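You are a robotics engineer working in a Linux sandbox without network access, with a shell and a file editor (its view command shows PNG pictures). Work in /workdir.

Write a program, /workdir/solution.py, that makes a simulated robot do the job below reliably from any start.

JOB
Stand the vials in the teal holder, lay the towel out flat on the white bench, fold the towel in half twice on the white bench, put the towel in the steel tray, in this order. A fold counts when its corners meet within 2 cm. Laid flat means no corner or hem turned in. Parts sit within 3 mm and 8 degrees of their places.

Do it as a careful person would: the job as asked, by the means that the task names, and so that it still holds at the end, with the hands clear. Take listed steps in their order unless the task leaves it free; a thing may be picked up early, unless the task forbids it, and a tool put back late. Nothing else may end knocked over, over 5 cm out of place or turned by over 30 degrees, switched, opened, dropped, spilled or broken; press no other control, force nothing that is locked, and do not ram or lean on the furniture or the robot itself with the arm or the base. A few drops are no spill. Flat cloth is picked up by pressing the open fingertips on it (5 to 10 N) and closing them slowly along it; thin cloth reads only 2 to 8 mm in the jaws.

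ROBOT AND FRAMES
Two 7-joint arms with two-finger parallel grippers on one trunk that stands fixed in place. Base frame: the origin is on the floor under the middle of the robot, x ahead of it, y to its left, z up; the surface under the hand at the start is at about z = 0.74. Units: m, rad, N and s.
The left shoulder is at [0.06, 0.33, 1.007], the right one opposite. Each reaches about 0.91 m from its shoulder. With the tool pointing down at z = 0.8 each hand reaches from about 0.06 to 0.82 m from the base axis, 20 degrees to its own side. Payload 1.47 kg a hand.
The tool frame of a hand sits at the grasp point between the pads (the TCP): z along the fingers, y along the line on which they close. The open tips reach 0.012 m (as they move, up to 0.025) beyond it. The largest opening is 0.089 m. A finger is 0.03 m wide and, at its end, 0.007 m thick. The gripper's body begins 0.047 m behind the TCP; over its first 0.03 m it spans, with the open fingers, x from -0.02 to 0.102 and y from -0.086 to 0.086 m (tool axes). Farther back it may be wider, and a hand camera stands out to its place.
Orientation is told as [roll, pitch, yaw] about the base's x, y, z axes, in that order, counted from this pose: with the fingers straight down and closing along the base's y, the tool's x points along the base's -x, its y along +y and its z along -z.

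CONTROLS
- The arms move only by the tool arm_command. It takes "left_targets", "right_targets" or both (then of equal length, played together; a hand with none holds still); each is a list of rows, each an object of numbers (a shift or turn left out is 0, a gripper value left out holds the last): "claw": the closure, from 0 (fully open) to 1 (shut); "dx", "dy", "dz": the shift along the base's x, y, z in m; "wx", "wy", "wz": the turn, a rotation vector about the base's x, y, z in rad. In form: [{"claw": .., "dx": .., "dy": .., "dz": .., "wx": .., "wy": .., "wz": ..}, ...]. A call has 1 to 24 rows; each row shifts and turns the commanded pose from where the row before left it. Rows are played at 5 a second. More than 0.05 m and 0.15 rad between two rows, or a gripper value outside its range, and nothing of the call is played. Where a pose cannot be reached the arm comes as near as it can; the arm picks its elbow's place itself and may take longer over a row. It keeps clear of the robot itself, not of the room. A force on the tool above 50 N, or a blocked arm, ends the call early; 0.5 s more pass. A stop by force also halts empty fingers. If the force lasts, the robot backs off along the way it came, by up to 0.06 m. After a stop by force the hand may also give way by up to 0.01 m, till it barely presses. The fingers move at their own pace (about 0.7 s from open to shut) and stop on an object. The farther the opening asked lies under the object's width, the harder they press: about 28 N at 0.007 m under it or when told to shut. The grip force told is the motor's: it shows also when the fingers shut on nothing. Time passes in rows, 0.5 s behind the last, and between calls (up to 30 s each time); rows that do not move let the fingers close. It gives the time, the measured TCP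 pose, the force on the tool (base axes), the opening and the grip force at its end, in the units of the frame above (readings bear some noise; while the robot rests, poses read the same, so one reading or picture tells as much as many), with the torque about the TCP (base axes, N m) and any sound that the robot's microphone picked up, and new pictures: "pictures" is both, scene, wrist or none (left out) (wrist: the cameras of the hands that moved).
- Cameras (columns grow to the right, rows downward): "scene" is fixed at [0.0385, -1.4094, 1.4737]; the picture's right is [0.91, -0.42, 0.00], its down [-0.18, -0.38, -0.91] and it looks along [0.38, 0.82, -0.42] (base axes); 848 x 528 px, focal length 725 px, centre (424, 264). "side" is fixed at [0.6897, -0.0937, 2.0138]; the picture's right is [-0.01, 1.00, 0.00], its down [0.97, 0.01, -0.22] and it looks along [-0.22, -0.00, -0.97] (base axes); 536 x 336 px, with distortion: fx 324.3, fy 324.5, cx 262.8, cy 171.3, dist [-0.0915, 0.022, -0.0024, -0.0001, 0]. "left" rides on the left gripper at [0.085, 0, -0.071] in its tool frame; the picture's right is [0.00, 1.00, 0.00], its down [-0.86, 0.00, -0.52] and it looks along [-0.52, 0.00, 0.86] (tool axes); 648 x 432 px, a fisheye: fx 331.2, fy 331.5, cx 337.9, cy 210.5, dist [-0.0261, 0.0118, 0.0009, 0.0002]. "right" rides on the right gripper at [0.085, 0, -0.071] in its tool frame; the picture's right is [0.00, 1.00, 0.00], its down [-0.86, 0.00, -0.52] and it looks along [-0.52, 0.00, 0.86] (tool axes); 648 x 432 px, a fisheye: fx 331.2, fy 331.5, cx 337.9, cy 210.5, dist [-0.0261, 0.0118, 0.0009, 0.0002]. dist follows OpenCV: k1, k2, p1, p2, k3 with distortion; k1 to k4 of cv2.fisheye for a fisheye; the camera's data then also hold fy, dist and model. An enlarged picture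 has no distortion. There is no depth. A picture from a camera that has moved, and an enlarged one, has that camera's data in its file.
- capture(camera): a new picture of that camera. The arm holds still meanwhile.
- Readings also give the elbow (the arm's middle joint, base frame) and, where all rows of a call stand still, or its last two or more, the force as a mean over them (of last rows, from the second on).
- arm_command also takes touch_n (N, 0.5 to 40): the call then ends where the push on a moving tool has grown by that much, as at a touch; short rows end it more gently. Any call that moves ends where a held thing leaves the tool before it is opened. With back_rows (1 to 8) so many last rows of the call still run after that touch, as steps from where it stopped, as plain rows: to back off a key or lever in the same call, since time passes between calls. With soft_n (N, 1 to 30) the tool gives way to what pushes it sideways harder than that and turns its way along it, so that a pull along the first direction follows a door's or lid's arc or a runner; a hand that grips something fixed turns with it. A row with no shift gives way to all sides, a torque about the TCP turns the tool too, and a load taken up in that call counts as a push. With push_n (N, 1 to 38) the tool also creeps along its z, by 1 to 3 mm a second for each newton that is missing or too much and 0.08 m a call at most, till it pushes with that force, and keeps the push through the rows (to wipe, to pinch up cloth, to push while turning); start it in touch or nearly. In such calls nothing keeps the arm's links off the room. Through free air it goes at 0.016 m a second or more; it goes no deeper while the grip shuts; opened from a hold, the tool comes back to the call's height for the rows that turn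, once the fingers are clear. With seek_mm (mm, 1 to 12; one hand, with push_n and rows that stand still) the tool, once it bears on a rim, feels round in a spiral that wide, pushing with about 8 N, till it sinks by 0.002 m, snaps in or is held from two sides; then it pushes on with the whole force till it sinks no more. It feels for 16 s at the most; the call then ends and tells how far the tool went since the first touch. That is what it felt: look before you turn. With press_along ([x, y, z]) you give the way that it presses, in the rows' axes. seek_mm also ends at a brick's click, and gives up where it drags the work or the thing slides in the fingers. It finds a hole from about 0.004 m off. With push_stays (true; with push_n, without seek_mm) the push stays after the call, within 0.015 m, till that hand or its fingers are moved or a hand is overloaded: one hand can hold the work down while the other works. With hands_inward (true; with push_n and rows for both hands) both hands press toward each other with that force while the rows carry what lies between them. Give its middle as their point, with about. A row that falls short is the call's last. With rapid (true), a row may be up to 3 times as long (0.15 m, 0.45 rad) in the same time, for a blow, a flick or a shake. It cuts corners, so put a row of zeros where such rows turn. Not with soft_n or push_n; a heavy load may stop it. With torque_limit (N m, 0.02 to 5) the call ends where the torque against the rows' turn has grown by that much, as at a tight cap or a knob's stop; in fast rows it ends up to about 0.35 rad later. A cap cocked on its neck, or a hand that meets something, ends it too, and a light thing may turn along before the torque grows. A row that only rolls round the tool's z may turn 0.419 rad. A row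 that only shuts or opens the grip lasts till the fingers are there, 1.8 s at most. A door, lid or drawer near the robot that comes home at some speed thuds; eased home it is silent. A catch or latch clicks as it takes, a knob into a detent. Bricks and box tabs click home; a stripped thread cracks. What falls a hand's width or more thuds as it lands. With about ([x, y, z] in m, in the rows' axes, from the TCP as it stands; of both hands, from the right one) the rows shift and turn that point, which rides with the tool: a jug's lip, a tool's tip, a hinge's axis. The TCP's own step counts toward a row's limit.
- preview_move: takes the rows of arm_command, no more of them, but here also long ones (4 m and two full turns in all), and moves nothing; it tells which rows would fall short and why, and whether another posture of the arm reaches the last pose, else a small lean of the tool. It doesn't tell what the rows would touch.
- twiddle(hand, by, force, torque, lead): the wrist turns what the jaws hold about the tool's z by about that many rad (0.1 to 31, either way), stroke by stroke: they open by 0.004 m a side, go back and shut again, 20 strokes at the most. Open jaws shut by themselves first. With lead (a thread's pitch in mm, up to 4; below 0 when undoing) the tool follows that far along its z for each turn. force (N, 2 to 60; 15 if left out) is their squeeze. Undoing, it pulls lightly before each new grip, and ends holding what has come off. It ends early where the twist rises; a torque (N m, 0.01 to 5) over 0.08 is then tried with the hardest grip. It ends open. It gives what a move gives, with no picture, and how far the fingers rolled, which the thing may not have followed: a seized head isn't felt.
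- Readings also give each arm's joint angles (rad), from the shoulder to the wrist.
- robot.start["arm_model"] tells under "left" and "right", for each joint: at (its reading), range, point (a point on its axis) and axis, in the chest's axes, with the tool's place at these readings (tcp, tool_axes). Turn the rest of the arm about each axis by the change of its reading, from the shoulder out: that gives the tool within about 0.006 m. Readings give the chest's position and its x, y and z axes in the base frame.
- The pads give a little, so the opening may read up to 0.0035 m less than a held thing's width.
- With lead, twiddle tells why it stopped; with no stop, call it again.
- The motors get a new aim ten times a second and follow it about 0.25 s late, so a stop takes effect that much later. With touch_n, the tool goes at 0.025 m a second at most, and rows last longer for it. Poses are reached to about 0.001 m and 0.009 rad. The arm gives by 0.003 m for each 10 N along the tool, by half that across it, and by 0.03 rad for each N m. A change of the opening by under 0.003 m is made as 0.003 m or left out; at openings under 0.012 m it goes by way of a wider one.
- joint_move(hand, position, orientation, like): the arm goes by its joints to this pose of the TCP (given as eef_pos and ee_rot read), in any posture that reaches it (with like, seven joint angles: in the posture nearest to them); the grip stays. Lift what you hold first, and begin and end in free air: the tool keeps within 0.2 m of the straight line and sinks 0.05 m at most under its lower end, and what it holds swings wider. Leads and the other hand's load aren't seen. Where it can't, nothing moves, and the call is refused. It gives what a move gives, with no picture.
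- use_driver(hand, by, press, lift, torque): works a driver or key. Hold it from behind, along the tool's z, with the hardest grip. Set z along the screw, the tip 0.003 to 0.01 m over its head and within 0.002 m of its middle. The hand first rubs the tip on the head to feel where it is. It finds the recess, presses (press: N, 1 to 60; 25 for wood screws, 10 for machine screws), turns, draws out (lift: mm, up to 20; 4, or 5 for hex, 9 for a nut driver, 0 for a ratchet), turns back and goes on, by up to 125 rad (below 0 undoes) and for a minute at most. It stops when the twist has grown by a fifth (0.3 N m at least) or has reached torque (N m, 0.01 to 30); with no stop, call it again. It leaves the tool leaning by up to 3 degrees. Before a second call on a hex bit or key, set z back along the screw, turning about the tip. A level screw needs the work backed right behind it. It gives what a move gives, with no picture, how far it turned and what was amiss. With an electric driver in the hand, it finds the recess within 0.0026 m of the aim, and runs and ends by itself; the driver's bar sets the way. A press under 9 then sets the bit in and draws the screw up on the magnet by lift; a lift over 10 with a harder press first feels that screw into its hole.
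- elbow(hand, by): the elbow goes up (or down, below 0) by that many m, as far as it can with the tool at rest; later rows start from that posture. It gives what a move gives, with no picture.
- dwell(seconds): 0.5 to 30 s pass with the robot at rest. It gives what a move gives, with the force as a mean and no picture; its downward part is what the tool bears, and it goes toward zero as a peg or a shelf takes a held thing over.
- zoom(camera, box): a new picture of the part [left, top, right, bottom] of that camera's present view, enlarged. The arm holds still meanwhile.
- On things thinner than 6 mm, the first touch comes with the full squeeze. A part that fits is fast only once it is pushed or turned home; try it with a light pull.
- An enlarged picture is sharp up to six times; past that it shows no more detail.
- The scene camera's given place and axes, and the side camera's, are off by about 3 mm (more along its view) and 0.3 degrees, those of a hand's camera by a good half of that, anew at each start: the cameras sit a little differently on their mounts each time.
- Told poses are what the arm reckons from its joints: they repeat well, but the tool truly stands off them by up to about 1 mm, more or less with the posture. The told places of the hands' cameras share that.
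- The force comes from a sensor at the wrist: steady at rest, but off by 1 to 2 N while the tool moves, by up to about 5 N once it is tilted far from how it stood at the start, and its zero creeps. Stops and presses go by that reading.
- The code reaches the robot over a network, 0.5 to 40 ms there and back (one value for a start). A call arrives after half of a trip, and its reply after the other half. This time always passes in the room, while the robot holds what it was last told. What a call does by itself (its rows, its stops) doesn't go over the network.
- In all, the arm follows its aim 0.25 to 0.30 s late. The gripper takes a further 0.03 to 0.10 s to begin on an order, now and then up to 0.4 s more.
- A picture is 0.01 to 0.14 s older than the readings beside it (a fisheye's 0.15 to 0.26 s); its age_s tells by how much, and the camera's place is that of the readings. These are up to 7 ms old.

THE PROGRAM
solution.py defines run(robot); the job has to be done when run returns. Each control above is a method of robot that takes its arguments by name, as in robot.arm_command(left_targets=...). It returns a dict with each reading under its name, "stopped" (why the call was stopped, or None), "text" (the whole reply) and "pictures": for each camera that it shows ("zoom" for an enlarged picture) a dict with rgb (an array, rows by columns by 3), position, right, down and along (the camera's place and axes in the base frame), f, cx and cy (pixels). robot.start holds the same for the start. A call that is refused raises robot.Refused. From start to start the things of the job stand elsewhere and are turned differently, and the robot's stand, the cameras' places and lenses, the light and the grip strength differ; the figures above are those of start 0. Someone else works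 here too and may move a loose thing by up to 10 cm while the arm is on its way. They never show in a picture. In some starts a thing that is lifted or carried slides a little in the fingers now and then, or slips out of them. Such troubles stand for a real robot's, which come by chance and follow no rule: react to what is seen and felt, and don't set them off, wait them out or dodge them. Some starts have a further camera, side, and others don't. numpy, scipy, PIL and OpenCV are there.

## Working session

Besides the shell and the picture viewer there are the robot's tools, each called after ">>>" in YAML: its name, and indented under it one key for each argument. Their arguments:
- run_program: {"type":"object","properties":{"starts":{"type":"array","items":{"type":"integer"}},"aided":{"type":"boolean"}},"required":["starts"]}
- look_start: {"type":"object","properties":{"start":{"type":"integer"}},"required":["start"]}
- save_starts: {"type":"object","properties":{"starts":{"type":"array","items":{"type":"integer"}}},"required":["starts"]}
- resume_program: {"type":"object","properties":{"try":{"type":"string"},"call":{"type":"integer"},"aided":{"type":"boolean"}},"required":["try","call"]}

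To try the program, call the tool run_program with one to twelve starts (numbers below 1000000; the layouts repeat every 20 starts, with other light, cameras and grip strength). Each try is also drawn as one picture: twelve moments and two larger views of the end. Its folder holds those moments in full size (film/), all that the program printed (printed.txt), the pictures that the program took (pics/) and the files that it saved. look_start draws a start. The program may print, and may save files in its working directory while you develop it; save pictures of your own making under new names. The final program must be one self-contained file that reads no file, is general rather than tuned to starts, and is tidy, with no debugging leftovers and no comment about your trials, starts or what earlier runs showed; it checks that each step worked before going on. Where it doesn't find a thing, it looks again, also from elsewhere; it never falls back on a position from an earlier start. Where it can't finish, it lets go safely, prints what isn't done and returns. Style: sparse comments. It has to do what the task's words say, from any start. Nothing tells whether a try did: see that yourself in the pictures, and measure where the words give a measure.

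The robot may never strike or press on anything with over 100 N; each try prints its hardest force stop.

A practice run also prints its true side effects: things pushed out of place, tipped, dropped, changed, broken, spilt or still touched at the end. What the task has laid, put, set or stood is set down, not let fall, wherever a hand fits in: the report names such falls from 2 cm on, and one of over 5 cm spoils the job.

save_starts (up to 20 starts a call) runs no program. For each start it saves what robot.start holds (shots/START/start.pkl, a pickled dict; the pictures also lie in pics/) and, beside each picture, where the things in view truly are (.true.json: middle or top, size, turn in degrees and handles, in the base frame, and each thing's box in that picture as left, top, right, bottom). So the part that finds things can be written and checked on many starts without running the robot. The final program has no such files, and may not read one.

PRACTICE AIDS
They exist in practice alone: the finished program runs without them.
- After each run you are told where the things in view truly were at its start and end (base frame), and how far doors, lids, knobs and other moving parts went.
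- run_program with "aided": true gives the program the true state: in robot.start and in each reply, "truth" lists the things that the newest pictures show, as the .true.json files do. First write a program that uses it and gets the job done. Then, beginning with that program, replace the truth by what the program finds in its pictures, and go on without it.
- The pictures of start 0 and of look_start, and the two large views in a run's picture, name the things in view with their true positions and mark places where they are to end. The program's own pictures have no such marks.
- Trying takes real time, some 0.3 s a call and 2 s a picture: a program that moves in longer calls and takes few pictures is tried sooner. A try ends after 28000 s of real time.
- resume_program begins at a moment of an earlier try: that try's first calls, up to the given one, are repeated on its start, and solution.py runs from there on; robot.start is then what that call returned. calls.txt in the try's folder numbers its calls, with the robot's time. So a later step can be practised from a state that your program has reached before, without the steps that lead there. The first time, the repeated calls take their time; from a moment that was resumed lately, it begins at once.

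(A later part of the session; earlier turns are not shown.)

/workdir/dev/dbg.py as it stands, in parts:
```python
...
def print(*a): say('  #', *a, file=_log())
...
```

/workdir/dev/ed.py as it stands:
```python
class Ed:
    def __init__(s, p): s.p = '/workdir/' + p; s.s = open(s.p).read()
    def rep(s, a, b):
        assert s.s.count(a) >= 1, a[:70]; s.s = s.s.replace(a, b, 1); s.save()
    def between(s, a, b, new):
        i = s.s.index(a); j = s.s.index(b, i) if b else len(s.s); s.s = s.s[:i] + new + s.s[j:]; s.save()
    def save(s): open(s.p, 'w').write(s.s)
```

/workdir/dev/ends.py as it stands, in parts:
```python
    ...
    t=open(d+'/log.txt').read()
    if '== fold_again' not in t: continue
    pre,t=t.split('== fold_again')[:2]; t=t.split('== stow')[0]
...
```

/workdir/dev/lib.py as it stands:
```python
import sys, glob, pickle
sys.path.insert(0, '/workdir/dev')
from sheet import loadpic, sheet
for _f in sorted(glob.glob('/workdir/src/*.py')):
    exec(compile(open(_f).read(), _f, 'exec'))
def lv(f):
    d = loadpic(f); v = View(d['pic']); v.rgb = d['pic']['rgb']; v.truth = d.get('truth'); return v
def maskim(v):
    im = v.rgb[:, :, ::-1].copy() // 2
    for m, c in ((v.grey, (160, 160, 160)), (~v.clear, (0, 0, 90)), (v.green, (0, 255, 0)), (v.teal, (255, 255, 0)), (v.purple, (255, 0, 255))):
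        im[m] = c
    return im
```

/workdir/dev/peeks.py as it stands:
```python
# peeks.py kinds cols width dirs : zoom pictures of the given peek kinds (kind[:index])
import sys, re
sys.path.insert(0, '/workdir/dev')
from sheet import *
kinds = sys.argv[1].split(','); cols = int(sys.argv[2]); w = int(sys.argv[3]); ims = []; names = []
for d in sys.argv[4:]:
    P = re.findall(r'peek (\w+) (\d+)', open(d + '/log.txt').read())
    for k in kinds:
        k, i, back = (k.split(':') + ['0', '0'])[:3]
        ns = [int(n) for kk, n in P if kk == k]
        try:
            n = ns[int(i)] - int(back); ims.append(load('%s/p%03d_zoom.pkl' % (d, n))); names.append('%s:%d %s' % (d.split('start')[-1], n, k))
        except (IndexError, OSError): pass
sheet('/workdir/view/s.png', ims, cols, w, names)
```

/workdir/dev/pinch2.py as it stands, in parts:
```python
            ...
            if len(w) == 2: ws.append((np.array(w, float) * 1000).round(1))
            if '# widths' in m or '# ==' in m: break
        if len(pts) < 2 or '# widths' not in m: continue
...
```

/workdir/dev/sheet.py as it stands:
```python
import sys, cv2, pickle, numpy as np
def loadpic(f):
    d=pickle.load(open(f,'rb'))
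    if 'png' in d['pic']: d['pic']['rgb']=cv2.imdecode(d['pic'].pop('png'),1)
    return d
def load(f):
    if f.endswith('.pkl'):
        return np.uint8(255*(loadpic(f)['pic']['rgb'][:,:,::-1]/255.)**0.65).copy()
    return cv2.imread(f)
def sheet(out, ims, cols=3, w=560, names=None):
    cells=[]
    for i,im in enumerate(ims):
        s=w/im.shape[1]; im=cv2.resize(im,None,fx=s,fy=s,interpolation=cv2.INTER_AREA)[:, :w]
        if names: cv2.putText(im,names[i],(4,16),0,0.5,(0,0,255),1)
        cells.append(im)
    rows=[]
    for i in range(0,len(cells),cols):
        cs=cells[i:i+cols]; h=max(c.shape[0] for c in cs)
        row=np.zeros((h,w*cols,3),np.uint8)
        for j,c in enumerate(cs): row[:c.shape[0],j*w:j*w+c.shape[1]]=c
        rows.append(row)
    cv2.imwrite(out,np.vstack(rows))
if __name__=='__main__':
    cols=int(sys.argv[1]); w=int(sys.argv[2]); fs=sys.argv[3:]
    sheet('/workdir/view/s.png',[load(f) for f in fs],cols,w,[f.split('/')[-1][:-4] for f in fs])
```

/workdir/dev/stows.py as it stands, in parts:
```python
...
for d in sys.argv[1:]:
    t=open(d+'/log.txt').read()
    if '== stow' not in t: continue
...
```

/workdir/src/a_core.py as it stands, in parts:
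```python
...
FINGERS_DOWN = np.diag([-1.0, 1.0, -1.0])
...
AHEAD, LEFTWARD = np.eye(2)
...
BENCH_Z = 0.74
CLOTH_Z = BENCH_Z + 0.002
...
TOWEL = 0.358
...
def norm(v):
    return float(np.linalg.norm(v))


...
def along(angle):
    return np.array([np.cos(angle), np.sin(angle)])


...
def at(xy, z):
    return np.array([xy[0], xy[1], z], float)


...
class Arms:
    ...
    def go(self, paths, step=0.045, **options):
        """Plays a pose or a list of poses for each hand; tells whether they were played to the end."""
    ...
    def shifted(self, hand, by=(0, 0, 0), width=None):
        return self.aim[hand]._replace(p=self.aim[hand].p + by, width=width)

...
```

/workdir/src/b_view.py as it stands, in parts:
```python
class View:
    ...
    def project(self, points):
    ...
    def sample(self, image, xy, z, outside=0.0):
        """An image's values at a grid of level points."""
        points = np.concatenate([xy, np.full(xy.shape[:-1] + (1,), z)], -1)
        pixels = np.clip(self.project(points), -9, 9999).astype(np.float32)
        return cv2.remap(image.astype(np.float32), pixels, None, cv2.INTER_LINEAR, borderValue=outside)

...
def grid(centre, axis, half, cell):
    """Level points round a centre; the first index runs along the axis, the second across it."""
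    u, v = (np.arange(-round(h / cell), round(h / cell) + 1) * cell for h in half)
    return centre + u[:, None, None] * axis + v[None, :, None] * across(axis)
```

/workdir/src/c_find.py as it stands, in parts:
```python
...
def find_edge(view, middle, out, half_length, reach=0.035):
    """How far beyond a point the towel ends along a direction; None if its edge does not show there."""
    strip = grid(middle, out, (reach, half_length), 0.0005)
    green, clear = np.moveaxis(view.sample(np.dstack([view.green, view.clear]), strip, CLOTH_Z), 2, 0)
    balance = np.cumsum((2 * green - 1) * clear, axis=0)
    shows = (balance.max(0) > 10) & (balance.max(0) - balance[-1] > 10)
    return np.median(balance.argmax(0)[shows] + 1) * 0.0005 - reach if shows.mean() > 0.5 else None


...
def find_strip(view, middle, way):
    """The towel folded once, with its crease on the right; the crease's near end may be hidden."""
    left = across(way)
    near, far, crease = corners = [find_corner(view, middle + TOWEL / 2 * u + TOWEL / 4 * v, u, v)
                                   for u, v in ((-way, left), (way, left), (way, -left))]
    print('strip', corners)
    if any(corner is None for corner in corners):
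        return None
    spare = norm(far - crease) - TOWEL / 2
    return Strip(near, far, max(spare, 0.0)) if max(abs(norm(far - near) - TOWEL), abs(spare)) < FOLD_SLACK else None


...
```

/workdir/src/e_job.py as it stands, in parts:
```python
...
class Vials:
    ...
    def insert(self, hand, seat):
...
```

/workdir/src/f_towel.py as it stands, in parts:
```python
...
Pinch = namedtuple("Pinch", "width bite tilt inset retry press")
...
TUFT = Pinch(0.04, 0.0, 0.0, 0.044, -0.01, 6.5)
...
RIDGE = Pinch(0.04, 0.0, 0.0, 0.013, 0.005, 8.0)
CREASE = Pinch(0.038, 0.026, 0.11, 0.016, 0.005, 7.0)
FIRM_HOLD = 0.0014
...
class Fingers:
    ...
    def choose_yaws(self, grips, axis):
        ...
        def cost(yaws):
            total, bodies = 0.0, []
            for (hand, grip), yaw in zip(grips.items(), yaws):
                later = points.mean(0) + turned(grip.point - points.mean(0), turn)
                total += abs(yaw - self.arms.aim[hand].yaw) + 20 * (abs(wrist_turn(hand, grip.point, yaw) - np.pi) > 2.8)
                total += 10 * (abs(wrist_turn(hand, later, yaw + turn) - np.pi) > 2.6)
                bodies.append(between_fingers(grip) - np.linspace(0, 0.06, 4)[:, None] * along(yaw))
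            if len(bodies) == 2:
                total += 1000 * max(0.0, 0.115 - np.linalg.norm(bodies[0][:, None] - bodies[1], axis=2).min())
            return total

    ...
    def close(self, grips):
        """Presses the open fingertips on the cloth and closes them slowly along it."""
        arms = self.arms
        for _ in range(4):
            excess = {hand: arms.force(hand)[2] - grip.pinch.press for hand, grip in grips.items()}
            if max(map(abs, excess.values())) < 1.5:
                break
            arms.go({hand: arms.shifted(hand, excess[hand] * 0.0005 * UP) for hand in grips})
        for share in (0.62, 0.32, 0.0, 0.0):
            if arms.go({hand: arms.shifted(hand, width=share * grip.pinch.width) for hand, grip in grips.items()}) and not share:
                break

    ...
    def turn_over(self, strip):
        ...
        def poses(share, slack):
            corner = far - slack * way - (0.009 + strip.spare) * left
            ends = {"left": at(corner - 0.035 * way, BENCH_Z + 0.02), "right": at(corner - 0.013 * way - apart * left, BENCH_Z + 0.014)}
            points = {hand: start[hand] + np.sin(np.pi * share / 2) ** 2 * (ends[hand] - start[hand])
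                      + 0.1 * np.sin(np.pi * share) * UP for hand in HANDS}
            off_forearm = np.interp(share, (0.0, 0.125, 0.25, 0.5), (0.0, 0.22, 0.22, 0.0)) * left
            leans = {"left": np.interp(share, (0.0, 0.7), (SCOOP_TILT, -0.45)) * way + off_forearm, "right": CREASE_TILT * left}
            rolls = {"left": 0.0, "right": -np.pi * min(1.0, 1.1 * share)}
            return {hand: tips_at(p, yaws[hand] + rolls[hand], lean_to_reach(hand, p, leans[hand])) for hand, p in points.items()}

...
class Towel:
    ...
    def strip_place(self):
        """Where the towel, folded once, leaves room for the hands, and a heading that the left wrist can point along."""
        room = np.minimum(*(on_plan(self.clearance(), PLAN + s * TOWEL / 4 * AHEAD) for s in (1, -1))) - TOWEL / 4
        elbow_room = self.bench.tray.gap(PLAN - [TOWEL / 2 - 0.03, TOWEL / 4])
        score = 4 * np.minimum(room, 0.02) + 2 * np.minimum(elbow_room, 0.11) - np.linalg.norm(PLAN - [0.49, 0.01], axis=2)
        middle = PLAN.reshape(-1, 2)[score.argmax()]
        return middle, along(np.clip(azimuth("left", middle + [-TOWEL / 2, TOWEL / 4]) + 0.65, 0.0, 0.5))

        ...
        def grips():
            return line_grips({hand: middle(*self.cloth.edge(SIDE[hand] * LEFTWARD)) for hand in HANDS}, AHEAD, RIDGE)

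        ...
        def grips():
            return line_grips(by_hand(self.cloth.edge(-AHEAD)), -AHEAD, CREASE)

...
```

View /workdir/view/s.png

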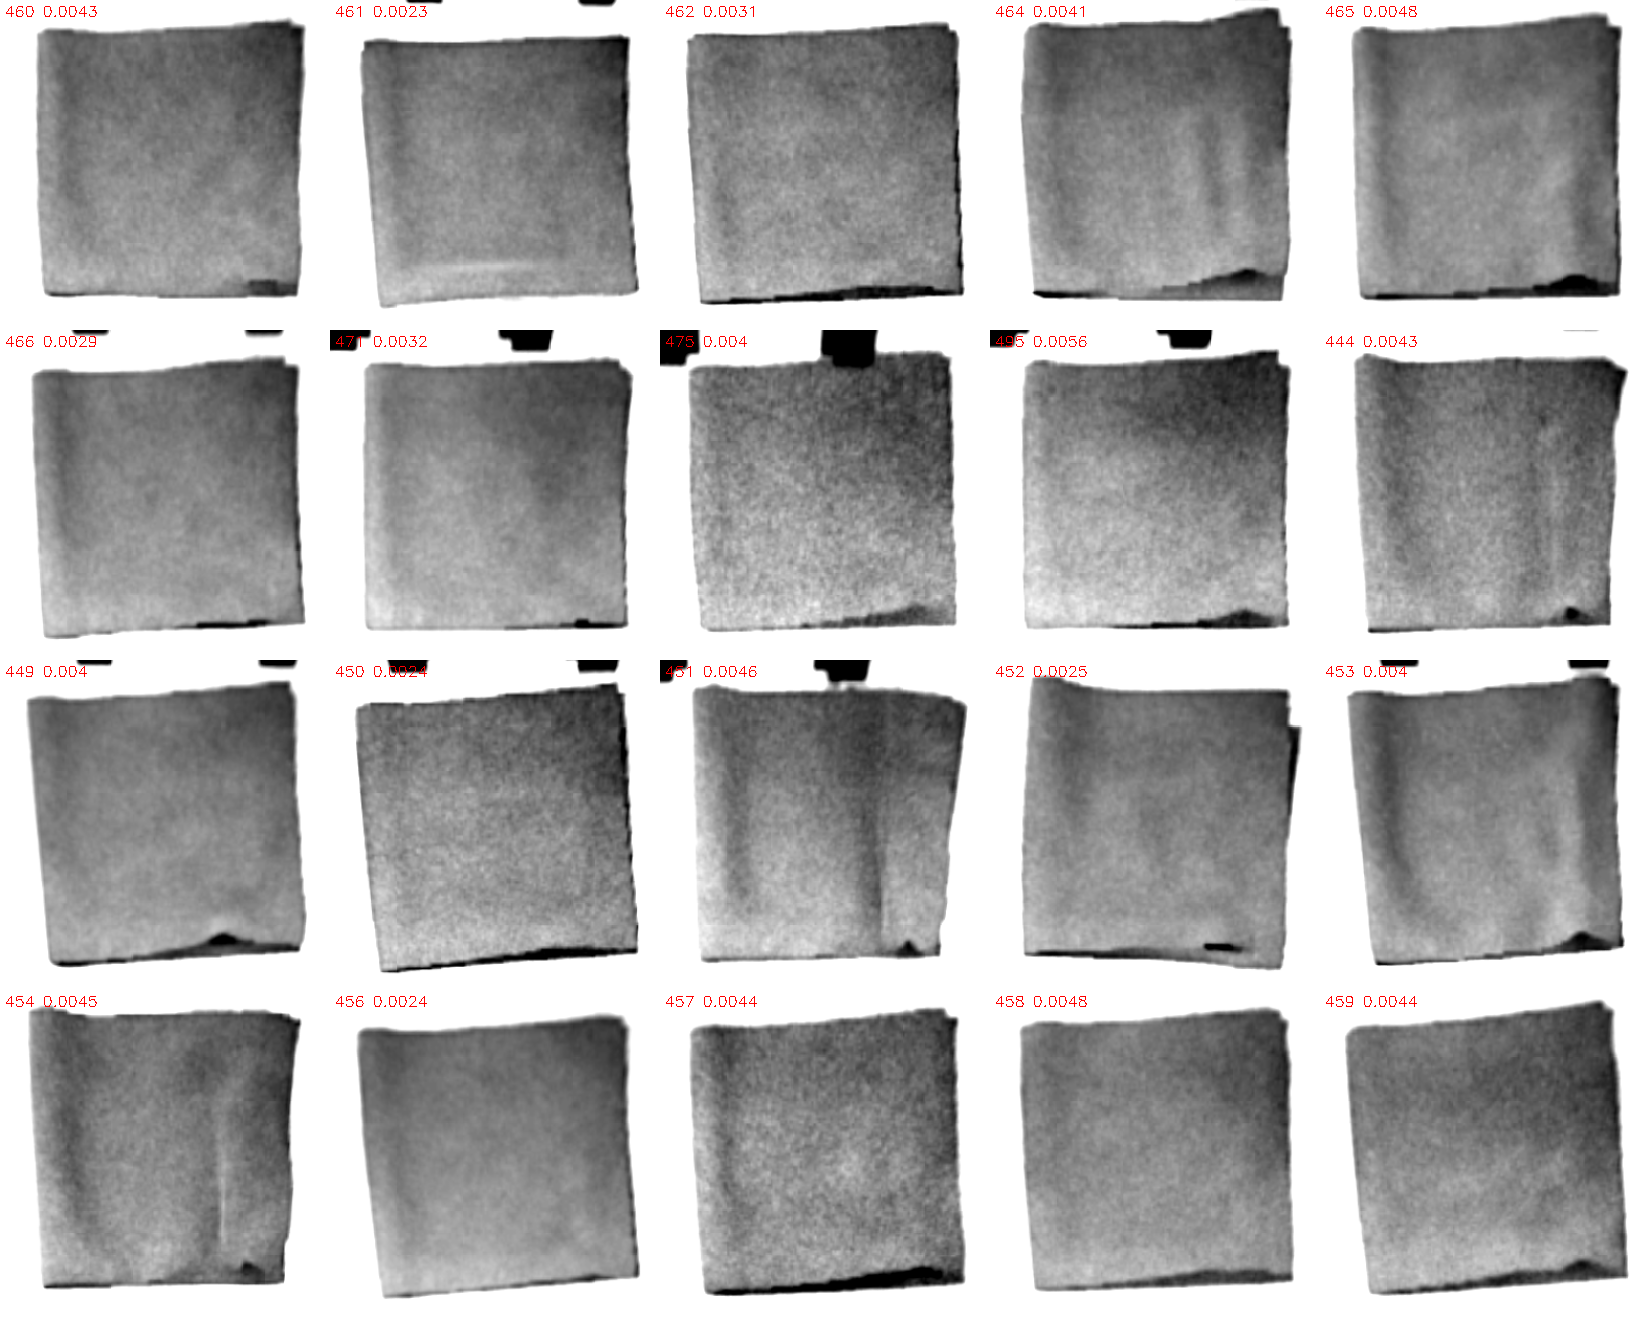

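```bash
cd /workdir && cat > dev/side.py <<'E'
import sys,re; sys.path.insert(0,'/workdir/dev')
from lib import *
from numpy import array
for d in sys.argv[1:]:
    t=open(d+'/log.txt').read()
    if '== stow' not in t: continue
    pre,t=t.split('== fold_again')[:2]; t=t.split('== stow')[0]
    near,far,crease=eval(re.findall(r'# strip (\[.*\])',pre)[-1]); spare=norm(far-crease)-TOWEL/2
    T=[np.array(eval(m))*1000 for m in re.findall(r'(\[\[0.*?\]\])',pre[-200:]+re.sub(r'quad.*','',t))]
    o=np.argsort(-T[0][:,0]); f=[np.array(m.split(),float)*1000 for m in re.findall(r'# far \[(.*?)\]',t)]
    L=re.findall(r'L n\d+ (\[.*?\]) r(\[.*?\]) F\S+ w(\S+)',t[:t.index('# widths')])[-1]
    R=re.findall(r'R n\d+ (\[.*?\]) r(\[.*?\]) F\S+ w(\S+)',t[:t.index('# widths')])[-1]
    tip=lambda L:(np.array(eval(L[0]))+.024*(Rotation.from_euler('xyz',eval(L[1])).as_matrix()@FINGERS_DOWN)[:,2])*1000
    e=T[-1][o]
    print(d[-3:],'spare %.1f'%(1000*spare),'near y seen %.0f true %s x %.0f %s'%(near[1]*1000,T[0][o][2:,1],near[0]*1000,T[0][o][2:,0]),'apart %.0f'%(tip(L)-tip(R))[1],'far y %.0f %.0f true %s -> %s top %s'%(f[0][1],f[1][1],T[0][o][:2,1],e[:2,1],e[2:,1]),'top-aim %.0f'%(e[2:,1].mean()-f[1][1]+max(0,1000*spare)), 'air', T[-3][o][2:,1])
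E
python3 dev/side.py runs/070* runs/069*
```

```text
460 spare -2.5 near y seen 96 true [95. 97.] x 308 [311. 310.] apart 145 far y 99 99 true [98. 97.] -> [99. 97.] top [106. 104.] top-aim 6 air [106. 104.]
461 spare 2.0 near y seen 97 true [93. 73.] x 298 [304. 298.] apart 149 far y 96 96 true [98. 96.] -> [104.  98.] top [95. 92.] top-aim -0 air [95. 92.]
462 spare 0.5 near y seen 98 true [94. 94.] x 310 [311. 307.] apart 149 far y 102 101 true [99. 98.] -> [101.  99.] top [ 95. 101.] top-aim -3 air [ 95. 101.]
464 spare -1.0 near y seen 92 true [95. 93.] x 316 [320. 314.] apart 141 far y 98 98 true [96. 96.] -> [92. 91.] top [101. 106.] top-aim 5 air [101. 106.]
465 spare 0.0 near y seen 100 true [98. 94.] x 310 [311. 310.] apart 148 far y 100 100 true [99. 97.] -> [98. 95.] top [ 96. 102.] top-aim -1 air [ 96. 102.]
466 spare 0.5 near y seen 99 true [91. 96.] x 307 [309. 309.] apart 149 far y 98 98 true [97. 95.] -> [102.  97.] top [100.  97.] top-aim 1 air [100.  97.]
471 spare 0.0 near y seen 101 true [97. 94.] x 364 [363. 362.] apart 149 far y 94 94 true [97. 93.] -> [97. 92.] top [90. 96.] top-aim -1 air [90. 96.]
475 spare 0.5 near y seen 94 true [92. 92.] x 364 [368. 363.] apart 143 far y 100 99 true [99. 96.] -> [99. 96.] top [102. 106.] top-aim 5 air [102. 106.]
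495 spare -1.0 near y seen 96 true [96. 95.] x 366 [367. 365.] apart 146 far y 97 97 true [98. 94.] -> [98. 94.] top [ 93. 102.] top-aim 0 air [ 93. 102.]
444 spare 1.0 near y seen 98 true [95. 93.] x 314 [316. 315.] apart 146 far y 97 97 true [98. 95.] -> [97. 93.] top [91. 95.] top-aim -3 air [91. 95.]
449 spare -1.5 near y seen 101 true [99. 97.] x 308 [310. 306.] apart 149 far y 100 100 true [99. 98.] -> [102. 100.] top [100. 104.] top-aim 2 air [100. 104.]
450 spare -2.5 near y seen 98 true [94. 95.] x 304 [312. 304.] apart 148 far y 99 99 true [100. 101.] -> [104. 104.] top [100. 105.] top-aim 4 air [100. 105.]
451 spare -1.0 near y seen 98 true [92. 96.] x 367 [364. 362.] apart 147 far y 102 102 true [99. 97.] -> [103.  98.] top [96. 96.] top-aim -6 air [96. 96.]
452 spare -3.7 near y seen 96 true [95. 94.] x 312 [320. 313.] apart 144 far y 94 94 true [75. 92.] -> [66. 81.] top [87. 89.] top-aim -6 air [87. 89.]
453 spare -0.5 near y seen 98 true [98. 93.] x 304 [311. 310.] apart 147 far y 98 98 true [97. 96.] -> [100.  97.] top [ 99. 103.] top-aim 2 air [ 99. 103.]
454 spare -2.0 near y seen 96 true [98. 94.] x 310 [310. 308.] apart 144 far y 98 98 true [97. 95.] -> [97. 96.] top [98. 98.] top-aim 0 air [98. 98.]
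456 spare 0.0 near y seen 101 true [96. 92.] x 301 [309. 306.] apart 149 far y 98 98 true [101. 100.] -> [105. 102.] top [ 96. 100.] top-aim -0 air [ 96. 100.]
457 spare -1.0 near y seen 98 true [96. 95.] x 308 [310. 308.] apart 148 far y 100 100 true [98. 96.] -> [100.  97.] top [100. 104.] top-aim 2 air [100. 104.]
458 spare 0.0 near y seen 100 true [95. 95.] x 306 [314. 307.] apart 151 far y 102 102 true [100. 100.] -> [101. 100.] top [100. 103.] top-aim 0 air [100. 103.]
459 spare -0.6 near y seen 148 true [146. 142.] x 303 [308. 305.] apart 149 far y 154 154 true [150. 152.] -> [153. 153.] top [155. 159.] top-aim 2 air [155. 159.]
```

```bash
cd /workdir && cat > dev/curl.py <<'E'
import sys,re,numpy as np
for d in sys.argv[1:]:
    t=open(d+'/log.txt').read()
    if '== fold_once' not in t: continue
    pre,post=t.split('== fold_once')[:2]; pre=pre.split('== spread')[1]
    T=[np.array(eval(m))*1000 for m in re.findall(r'TRUE n\d+ open \S+ top \S+ (\[\[.*?\]\])',pre)]
    print(d[-3:],*[(c[:,2]-740).round().astype(int) for c in T],re.findall(r'widths (\[.*?\])',pre),re.findall(r'apart (.{5})',pre),re.findall(r'share (\S+)',pre)[-1],re.findall(r'missing (\[.*?\])',pre)[-1],re.findall(r'open (\S+)',pre)[-1])
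E
python3 dev/curl.py runs/069* runs/070* | sed "s/0\.00//g; s/'//g"; python3 dev/peeks.py lying:0 4 420 runs/070_start{460,461,462,464,465,466,471,495}
```

```text
444 [1 2 1 3] [ 1 23  1  1] [1 1 1 1] [[19, 12], [19, 0.0], [19, 0.0], [19, 19], [29, 29]] [0.389, 0.330] 0.946 [2 1 4 2] 0.95
449 [10  2  1  1] [8 1 1 1] [[2, 24], [28, 2]] [0.390, 0.333] 0.958 [1 8 1 5] 0.97
450 [8 1 1 1] [14  1  1  1] [[27, 19], [27, 27]] [0.393, 0.324] 0.948 [5 4 4 0.   ] 0.94
451 [2 1 1 1] [3 1 1 1] [[21, 21], [28, 28]] [0.388, 0.322] 0.943 [3 1 6 3] 0.95
452 [ 6 19  1  1] [1 2 1 1] [[2, 2], [0.01, 27]] [0.391, 0.332] 0.978 [5 8 3 1] 0.98
453 [8 1 1 1] [1 2 1 1] [[32, 21], [29, 29]] [0.391, 0.324] 0.939 [4 0.    0.01  0.   ] 0.94
454 [ 3 16  1  1] [1 1 1 1] [[24, 16], [29, 29]] [0.392, 0.321] 0.944 [0.012 9 0.    2] 0.97
456 [2 1 1 1] [1 1 1 1] [[27, 16], [27, 27]] [0.390, 0.327] 0.940 [4 1 5 1] 0.94
457 [4 1 1 1] [3 1 1 1] [[24, 2], [27, 27]] [0.392, 0.322] 0.959 [6 4 5 2] 0.99
458 [1 1 1 1] [1 1 1 2] [[29, 15], [24, 29]] [0.389, 0.323] 0.954 [1 5 7 8] 0.97
459 [2 6 1 1] [1 1 1 6] [[2, 2], [36, 29]] [0.393, 0.328] 0.944 [0.01  0.    4 0.   ] 0.97
460 [2 1 1 1] [1 1 2 1] [1 1 1 1] [[29, 14], [29, 32], [29, 25]] [0.390, 0.327, 0.329] 0.948 [2 6 5 6] 0.98
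461 [3 4 1 1] [2 1 1 1] [[27, 16], [27, 27]] [0.391, 0.332] 0.951 [6 2 3 2] 0.94
462 [9 2 1 1] [8 1 1 1] [[2, 2], [27, 27]] [0.390, 0.333] 0.971 [6 4 3 2] 0.97
464 [8 3 1 1] [20  1  1  1] [[24, 15], [27, 27]] [0.390, 0.319] 0.941 [1 6 1 7] 0.96
465 [ 2 15  1  6] [1 1 1 6] [[28, 2], [2, 28]] [0.392, 0.331] 0.965 [3 3 2 5] 0.99
466 [3 1 1 1] [2 1 1 2] [[21, 15], [29, 29]] [0.388, 0.332] 0.956 [5 0.    7 1] 0.97
471 [3 1 1 1] [10  1  1  1] [[17, 21], [27, 27]] [0.391, 0.328] 0.948 [3 3 1 2] 0.97
475 [5 1 1 3] [1 1 1 1] [[23, 27], [27, 21]] [0.391, 0.318] 0.952 [4 5 4 3] 0.97
491 [ 2 18  1 27] [ 1  1  1 21] [[28, 21], [0.0108, 28]] [0.394, 0.328] 0.960 [8 4 3 1] 0.99
495 [ 6 18  1  2] [2 1 1 1] [[19, 19], [31, 28]] [0.392, 0.329] 0.941 [2 3 2 2] 0.96
```

View /workdir/view/s.png

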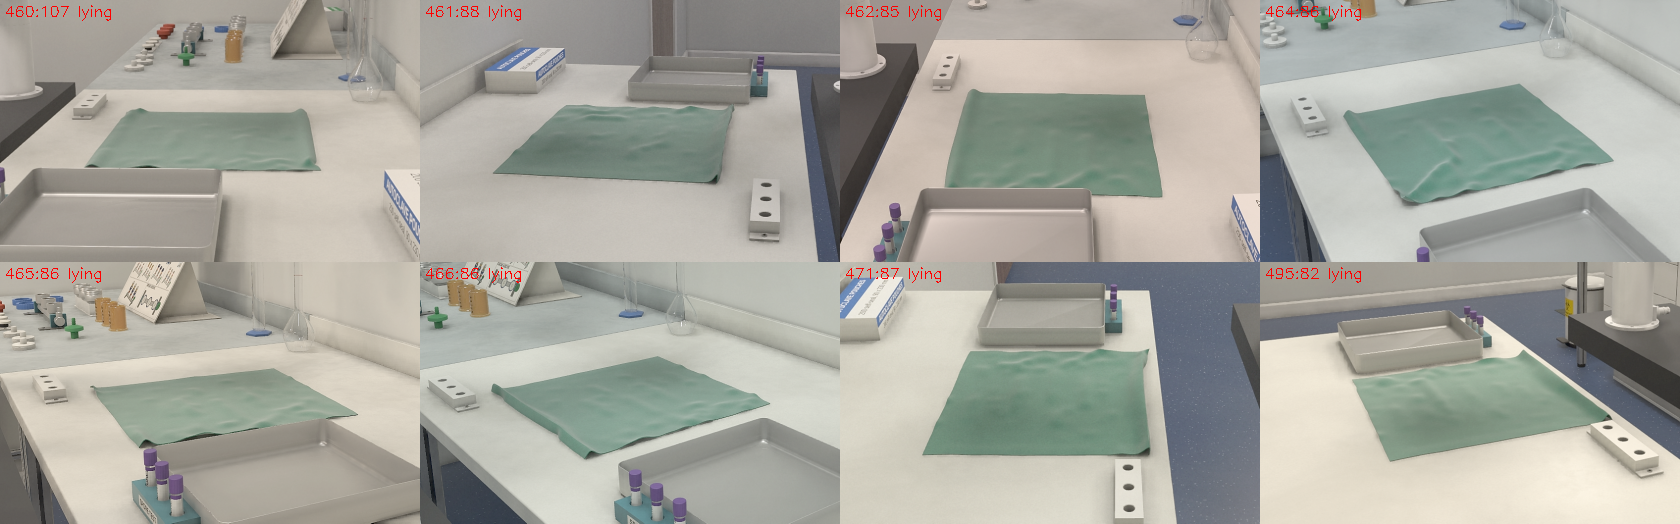

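```bash
cd /workdir && cat > /tmp/v.py <<'E'
import sys; sys.path.insert(0,'/workdir/dev')
from lib import *
v=lv('runs/070_start491/p105_left.pkl')
c=np.array([.542-.179,.01+.0895])
print(find_edge(v,c-.03*LEFTWARD,-AHEAD,.015), find_edge(v,c+.03*AHEAD,LEFTWARD,.015))
g=grid(c-.03*LEFTWARD,-AHEAD,(.035,0),.002)
print(v.sample(v.green,g,CLOTH_Z).T.round(1)); print(v.sample(v.clear,g,CLOTH_Z).T.round(1)); print(v.sample(v.level,g,CLOTH_Z).T.round(2))
E
python3 /tmp/v.py
```

```text
None -0.0010000000000000009
[[1.  1.  1.  1.  1.  1.  1.  1.  1.  1.  1.  1.  1.  1.  1.  1.  1.  1.
  1.  0.4 0.  0.  0.  0.  0.  0.  0.  0.  0.  0.  0.  0.  0.  0.  0.  0.
  0. ]]
[[1. 1. 1. 1. 1. 1. 1. 1. 1. 1. 1. 1. 1. 1. 1. 1. 1. 1. 1. 1. 1. 1. 0. 0.
  0. 0. 0. 0. 0. 0. 0. 0. 0. 0. 0. 0. 0.]]
[[0.41 0.41 0.41 0.41 0.41 0.41 0.41 0.41 0.41 0.41 0.42 0.42 0.41 0.41
  0.4  0.41 0.4  0.41 0.52 0.74 0.93 0.99 1.   0.92 0.68 0.39 0.24 0.24
  0.24 0.24 0.25 0.25 0.25 0.25 0.25 0.25 0.25]]
```

```bash
cd /workdir && cp -r src old/src070 && python3 - <<'E'
import sys; sys.path.insert(0,'dev')
from ed import Ed
e=Ed('src/f_towel.py')
e.rep("CREASE = Pinch(0.038, 0.026, 0.11, 0.016, 0.005, 7.0)","CREASE = Pinch(0.04, 0.021, 0.09, 0.016, 0.0, 7.0)")
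e.rep("""        for share in (0.62, 0.32, 0.0, 0.0):
""","""        for hand, grip in grips.items():
            if grip.pinch == CREASE:  # drawing the top layer back rolls the crease up off the bench
                arms.go({hand: arms.shifted(hand, at(-0.008 * grip.out, 0.0))}, step=0.003)
        for share in (0.62, 0.32, 0.0, 0.0):
""")
e.rep("""                bodies.append(between""","""                total += 5 * (grip.pinch == TUFT and along(yaw) @ grip.outer < 0)
                bodies.append(between""")
e.rep("""            corner = far - slack * way - (0.009 + strip.spare) * left
            ends = {"left": at(corner - 0.035 * way, BENCH_Z + 0.02), "right": at(corner - 0.013 * way - apart * left, BENCH_Z + 0.014)}
""","""            crease = far - slack * way - (TOWEL / 2 - 0.0245 + strip.spare) * left
            ends = {"left": at(crease - 0.032 * way + apart * left, BENCH_Z + 0.02), "right": at(crease - 0.008 * way, BENCH_Z + 0.014)}
""")
e.rep("np.minimum(room, 0.02)","np.minimum(room, 0.025)")
e=Ed('src/c_find.py')
e.rep("(balance.max(0) - balance[-1] > 10)","(balance.max(0) - balance[-1] > 4)")
e.rep("max(spare, 0.0))","max(spare - 0.002, 0.0))")
E
cat > /tmp/v.py <<'E'
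import sys; sys.path.insert(0,'/workdir/dev')
from lib import *
ims=[]
for f,c in (('runs/045_start348/p062_right.pkl',(.265,-.135)),('runs/045_start348/p066_right.pkl',(.265,-.135)),('runs/070_start479/p033_left.pkl',(.324,-.024)),(sorted(glob.glob('runs/070_start479/p*right.pkl'))[-1],(.342,-.158))):
    v=lv(f); u=v.project(at(c,.76)).astype(int); k=int(.06*331/norm(at(c,.76)-v.origin)); s=np.s_[max(0,u[1]-k):u[1]+k,u[0]-k:u[0]+k]
    ims.append(cv2.resize(np.vstack([v.rgb[:,:,::-1][s],maskim(v)[s]]),(300,600),interpolation=cv2.INTER_NEAREST))
sheet('/workdir/view/s.png',ims,4,300,list('abcd'))
import pickle
st=pickle.load(open(sorted(glob.glob('shots/*/start.pkl'))[0],'rb')); print([(j['range']) for j in st['arm_model']['left']['joints']] if 'joints' in st['arm_model']['left'] else st['arm_model']['left'].keys())
E
python3 /tmp/v.py
```

```text
dict_keys(['at', 'range', 'point', 'axis', 'slides', 'tcp', 'tool_axes'])
```

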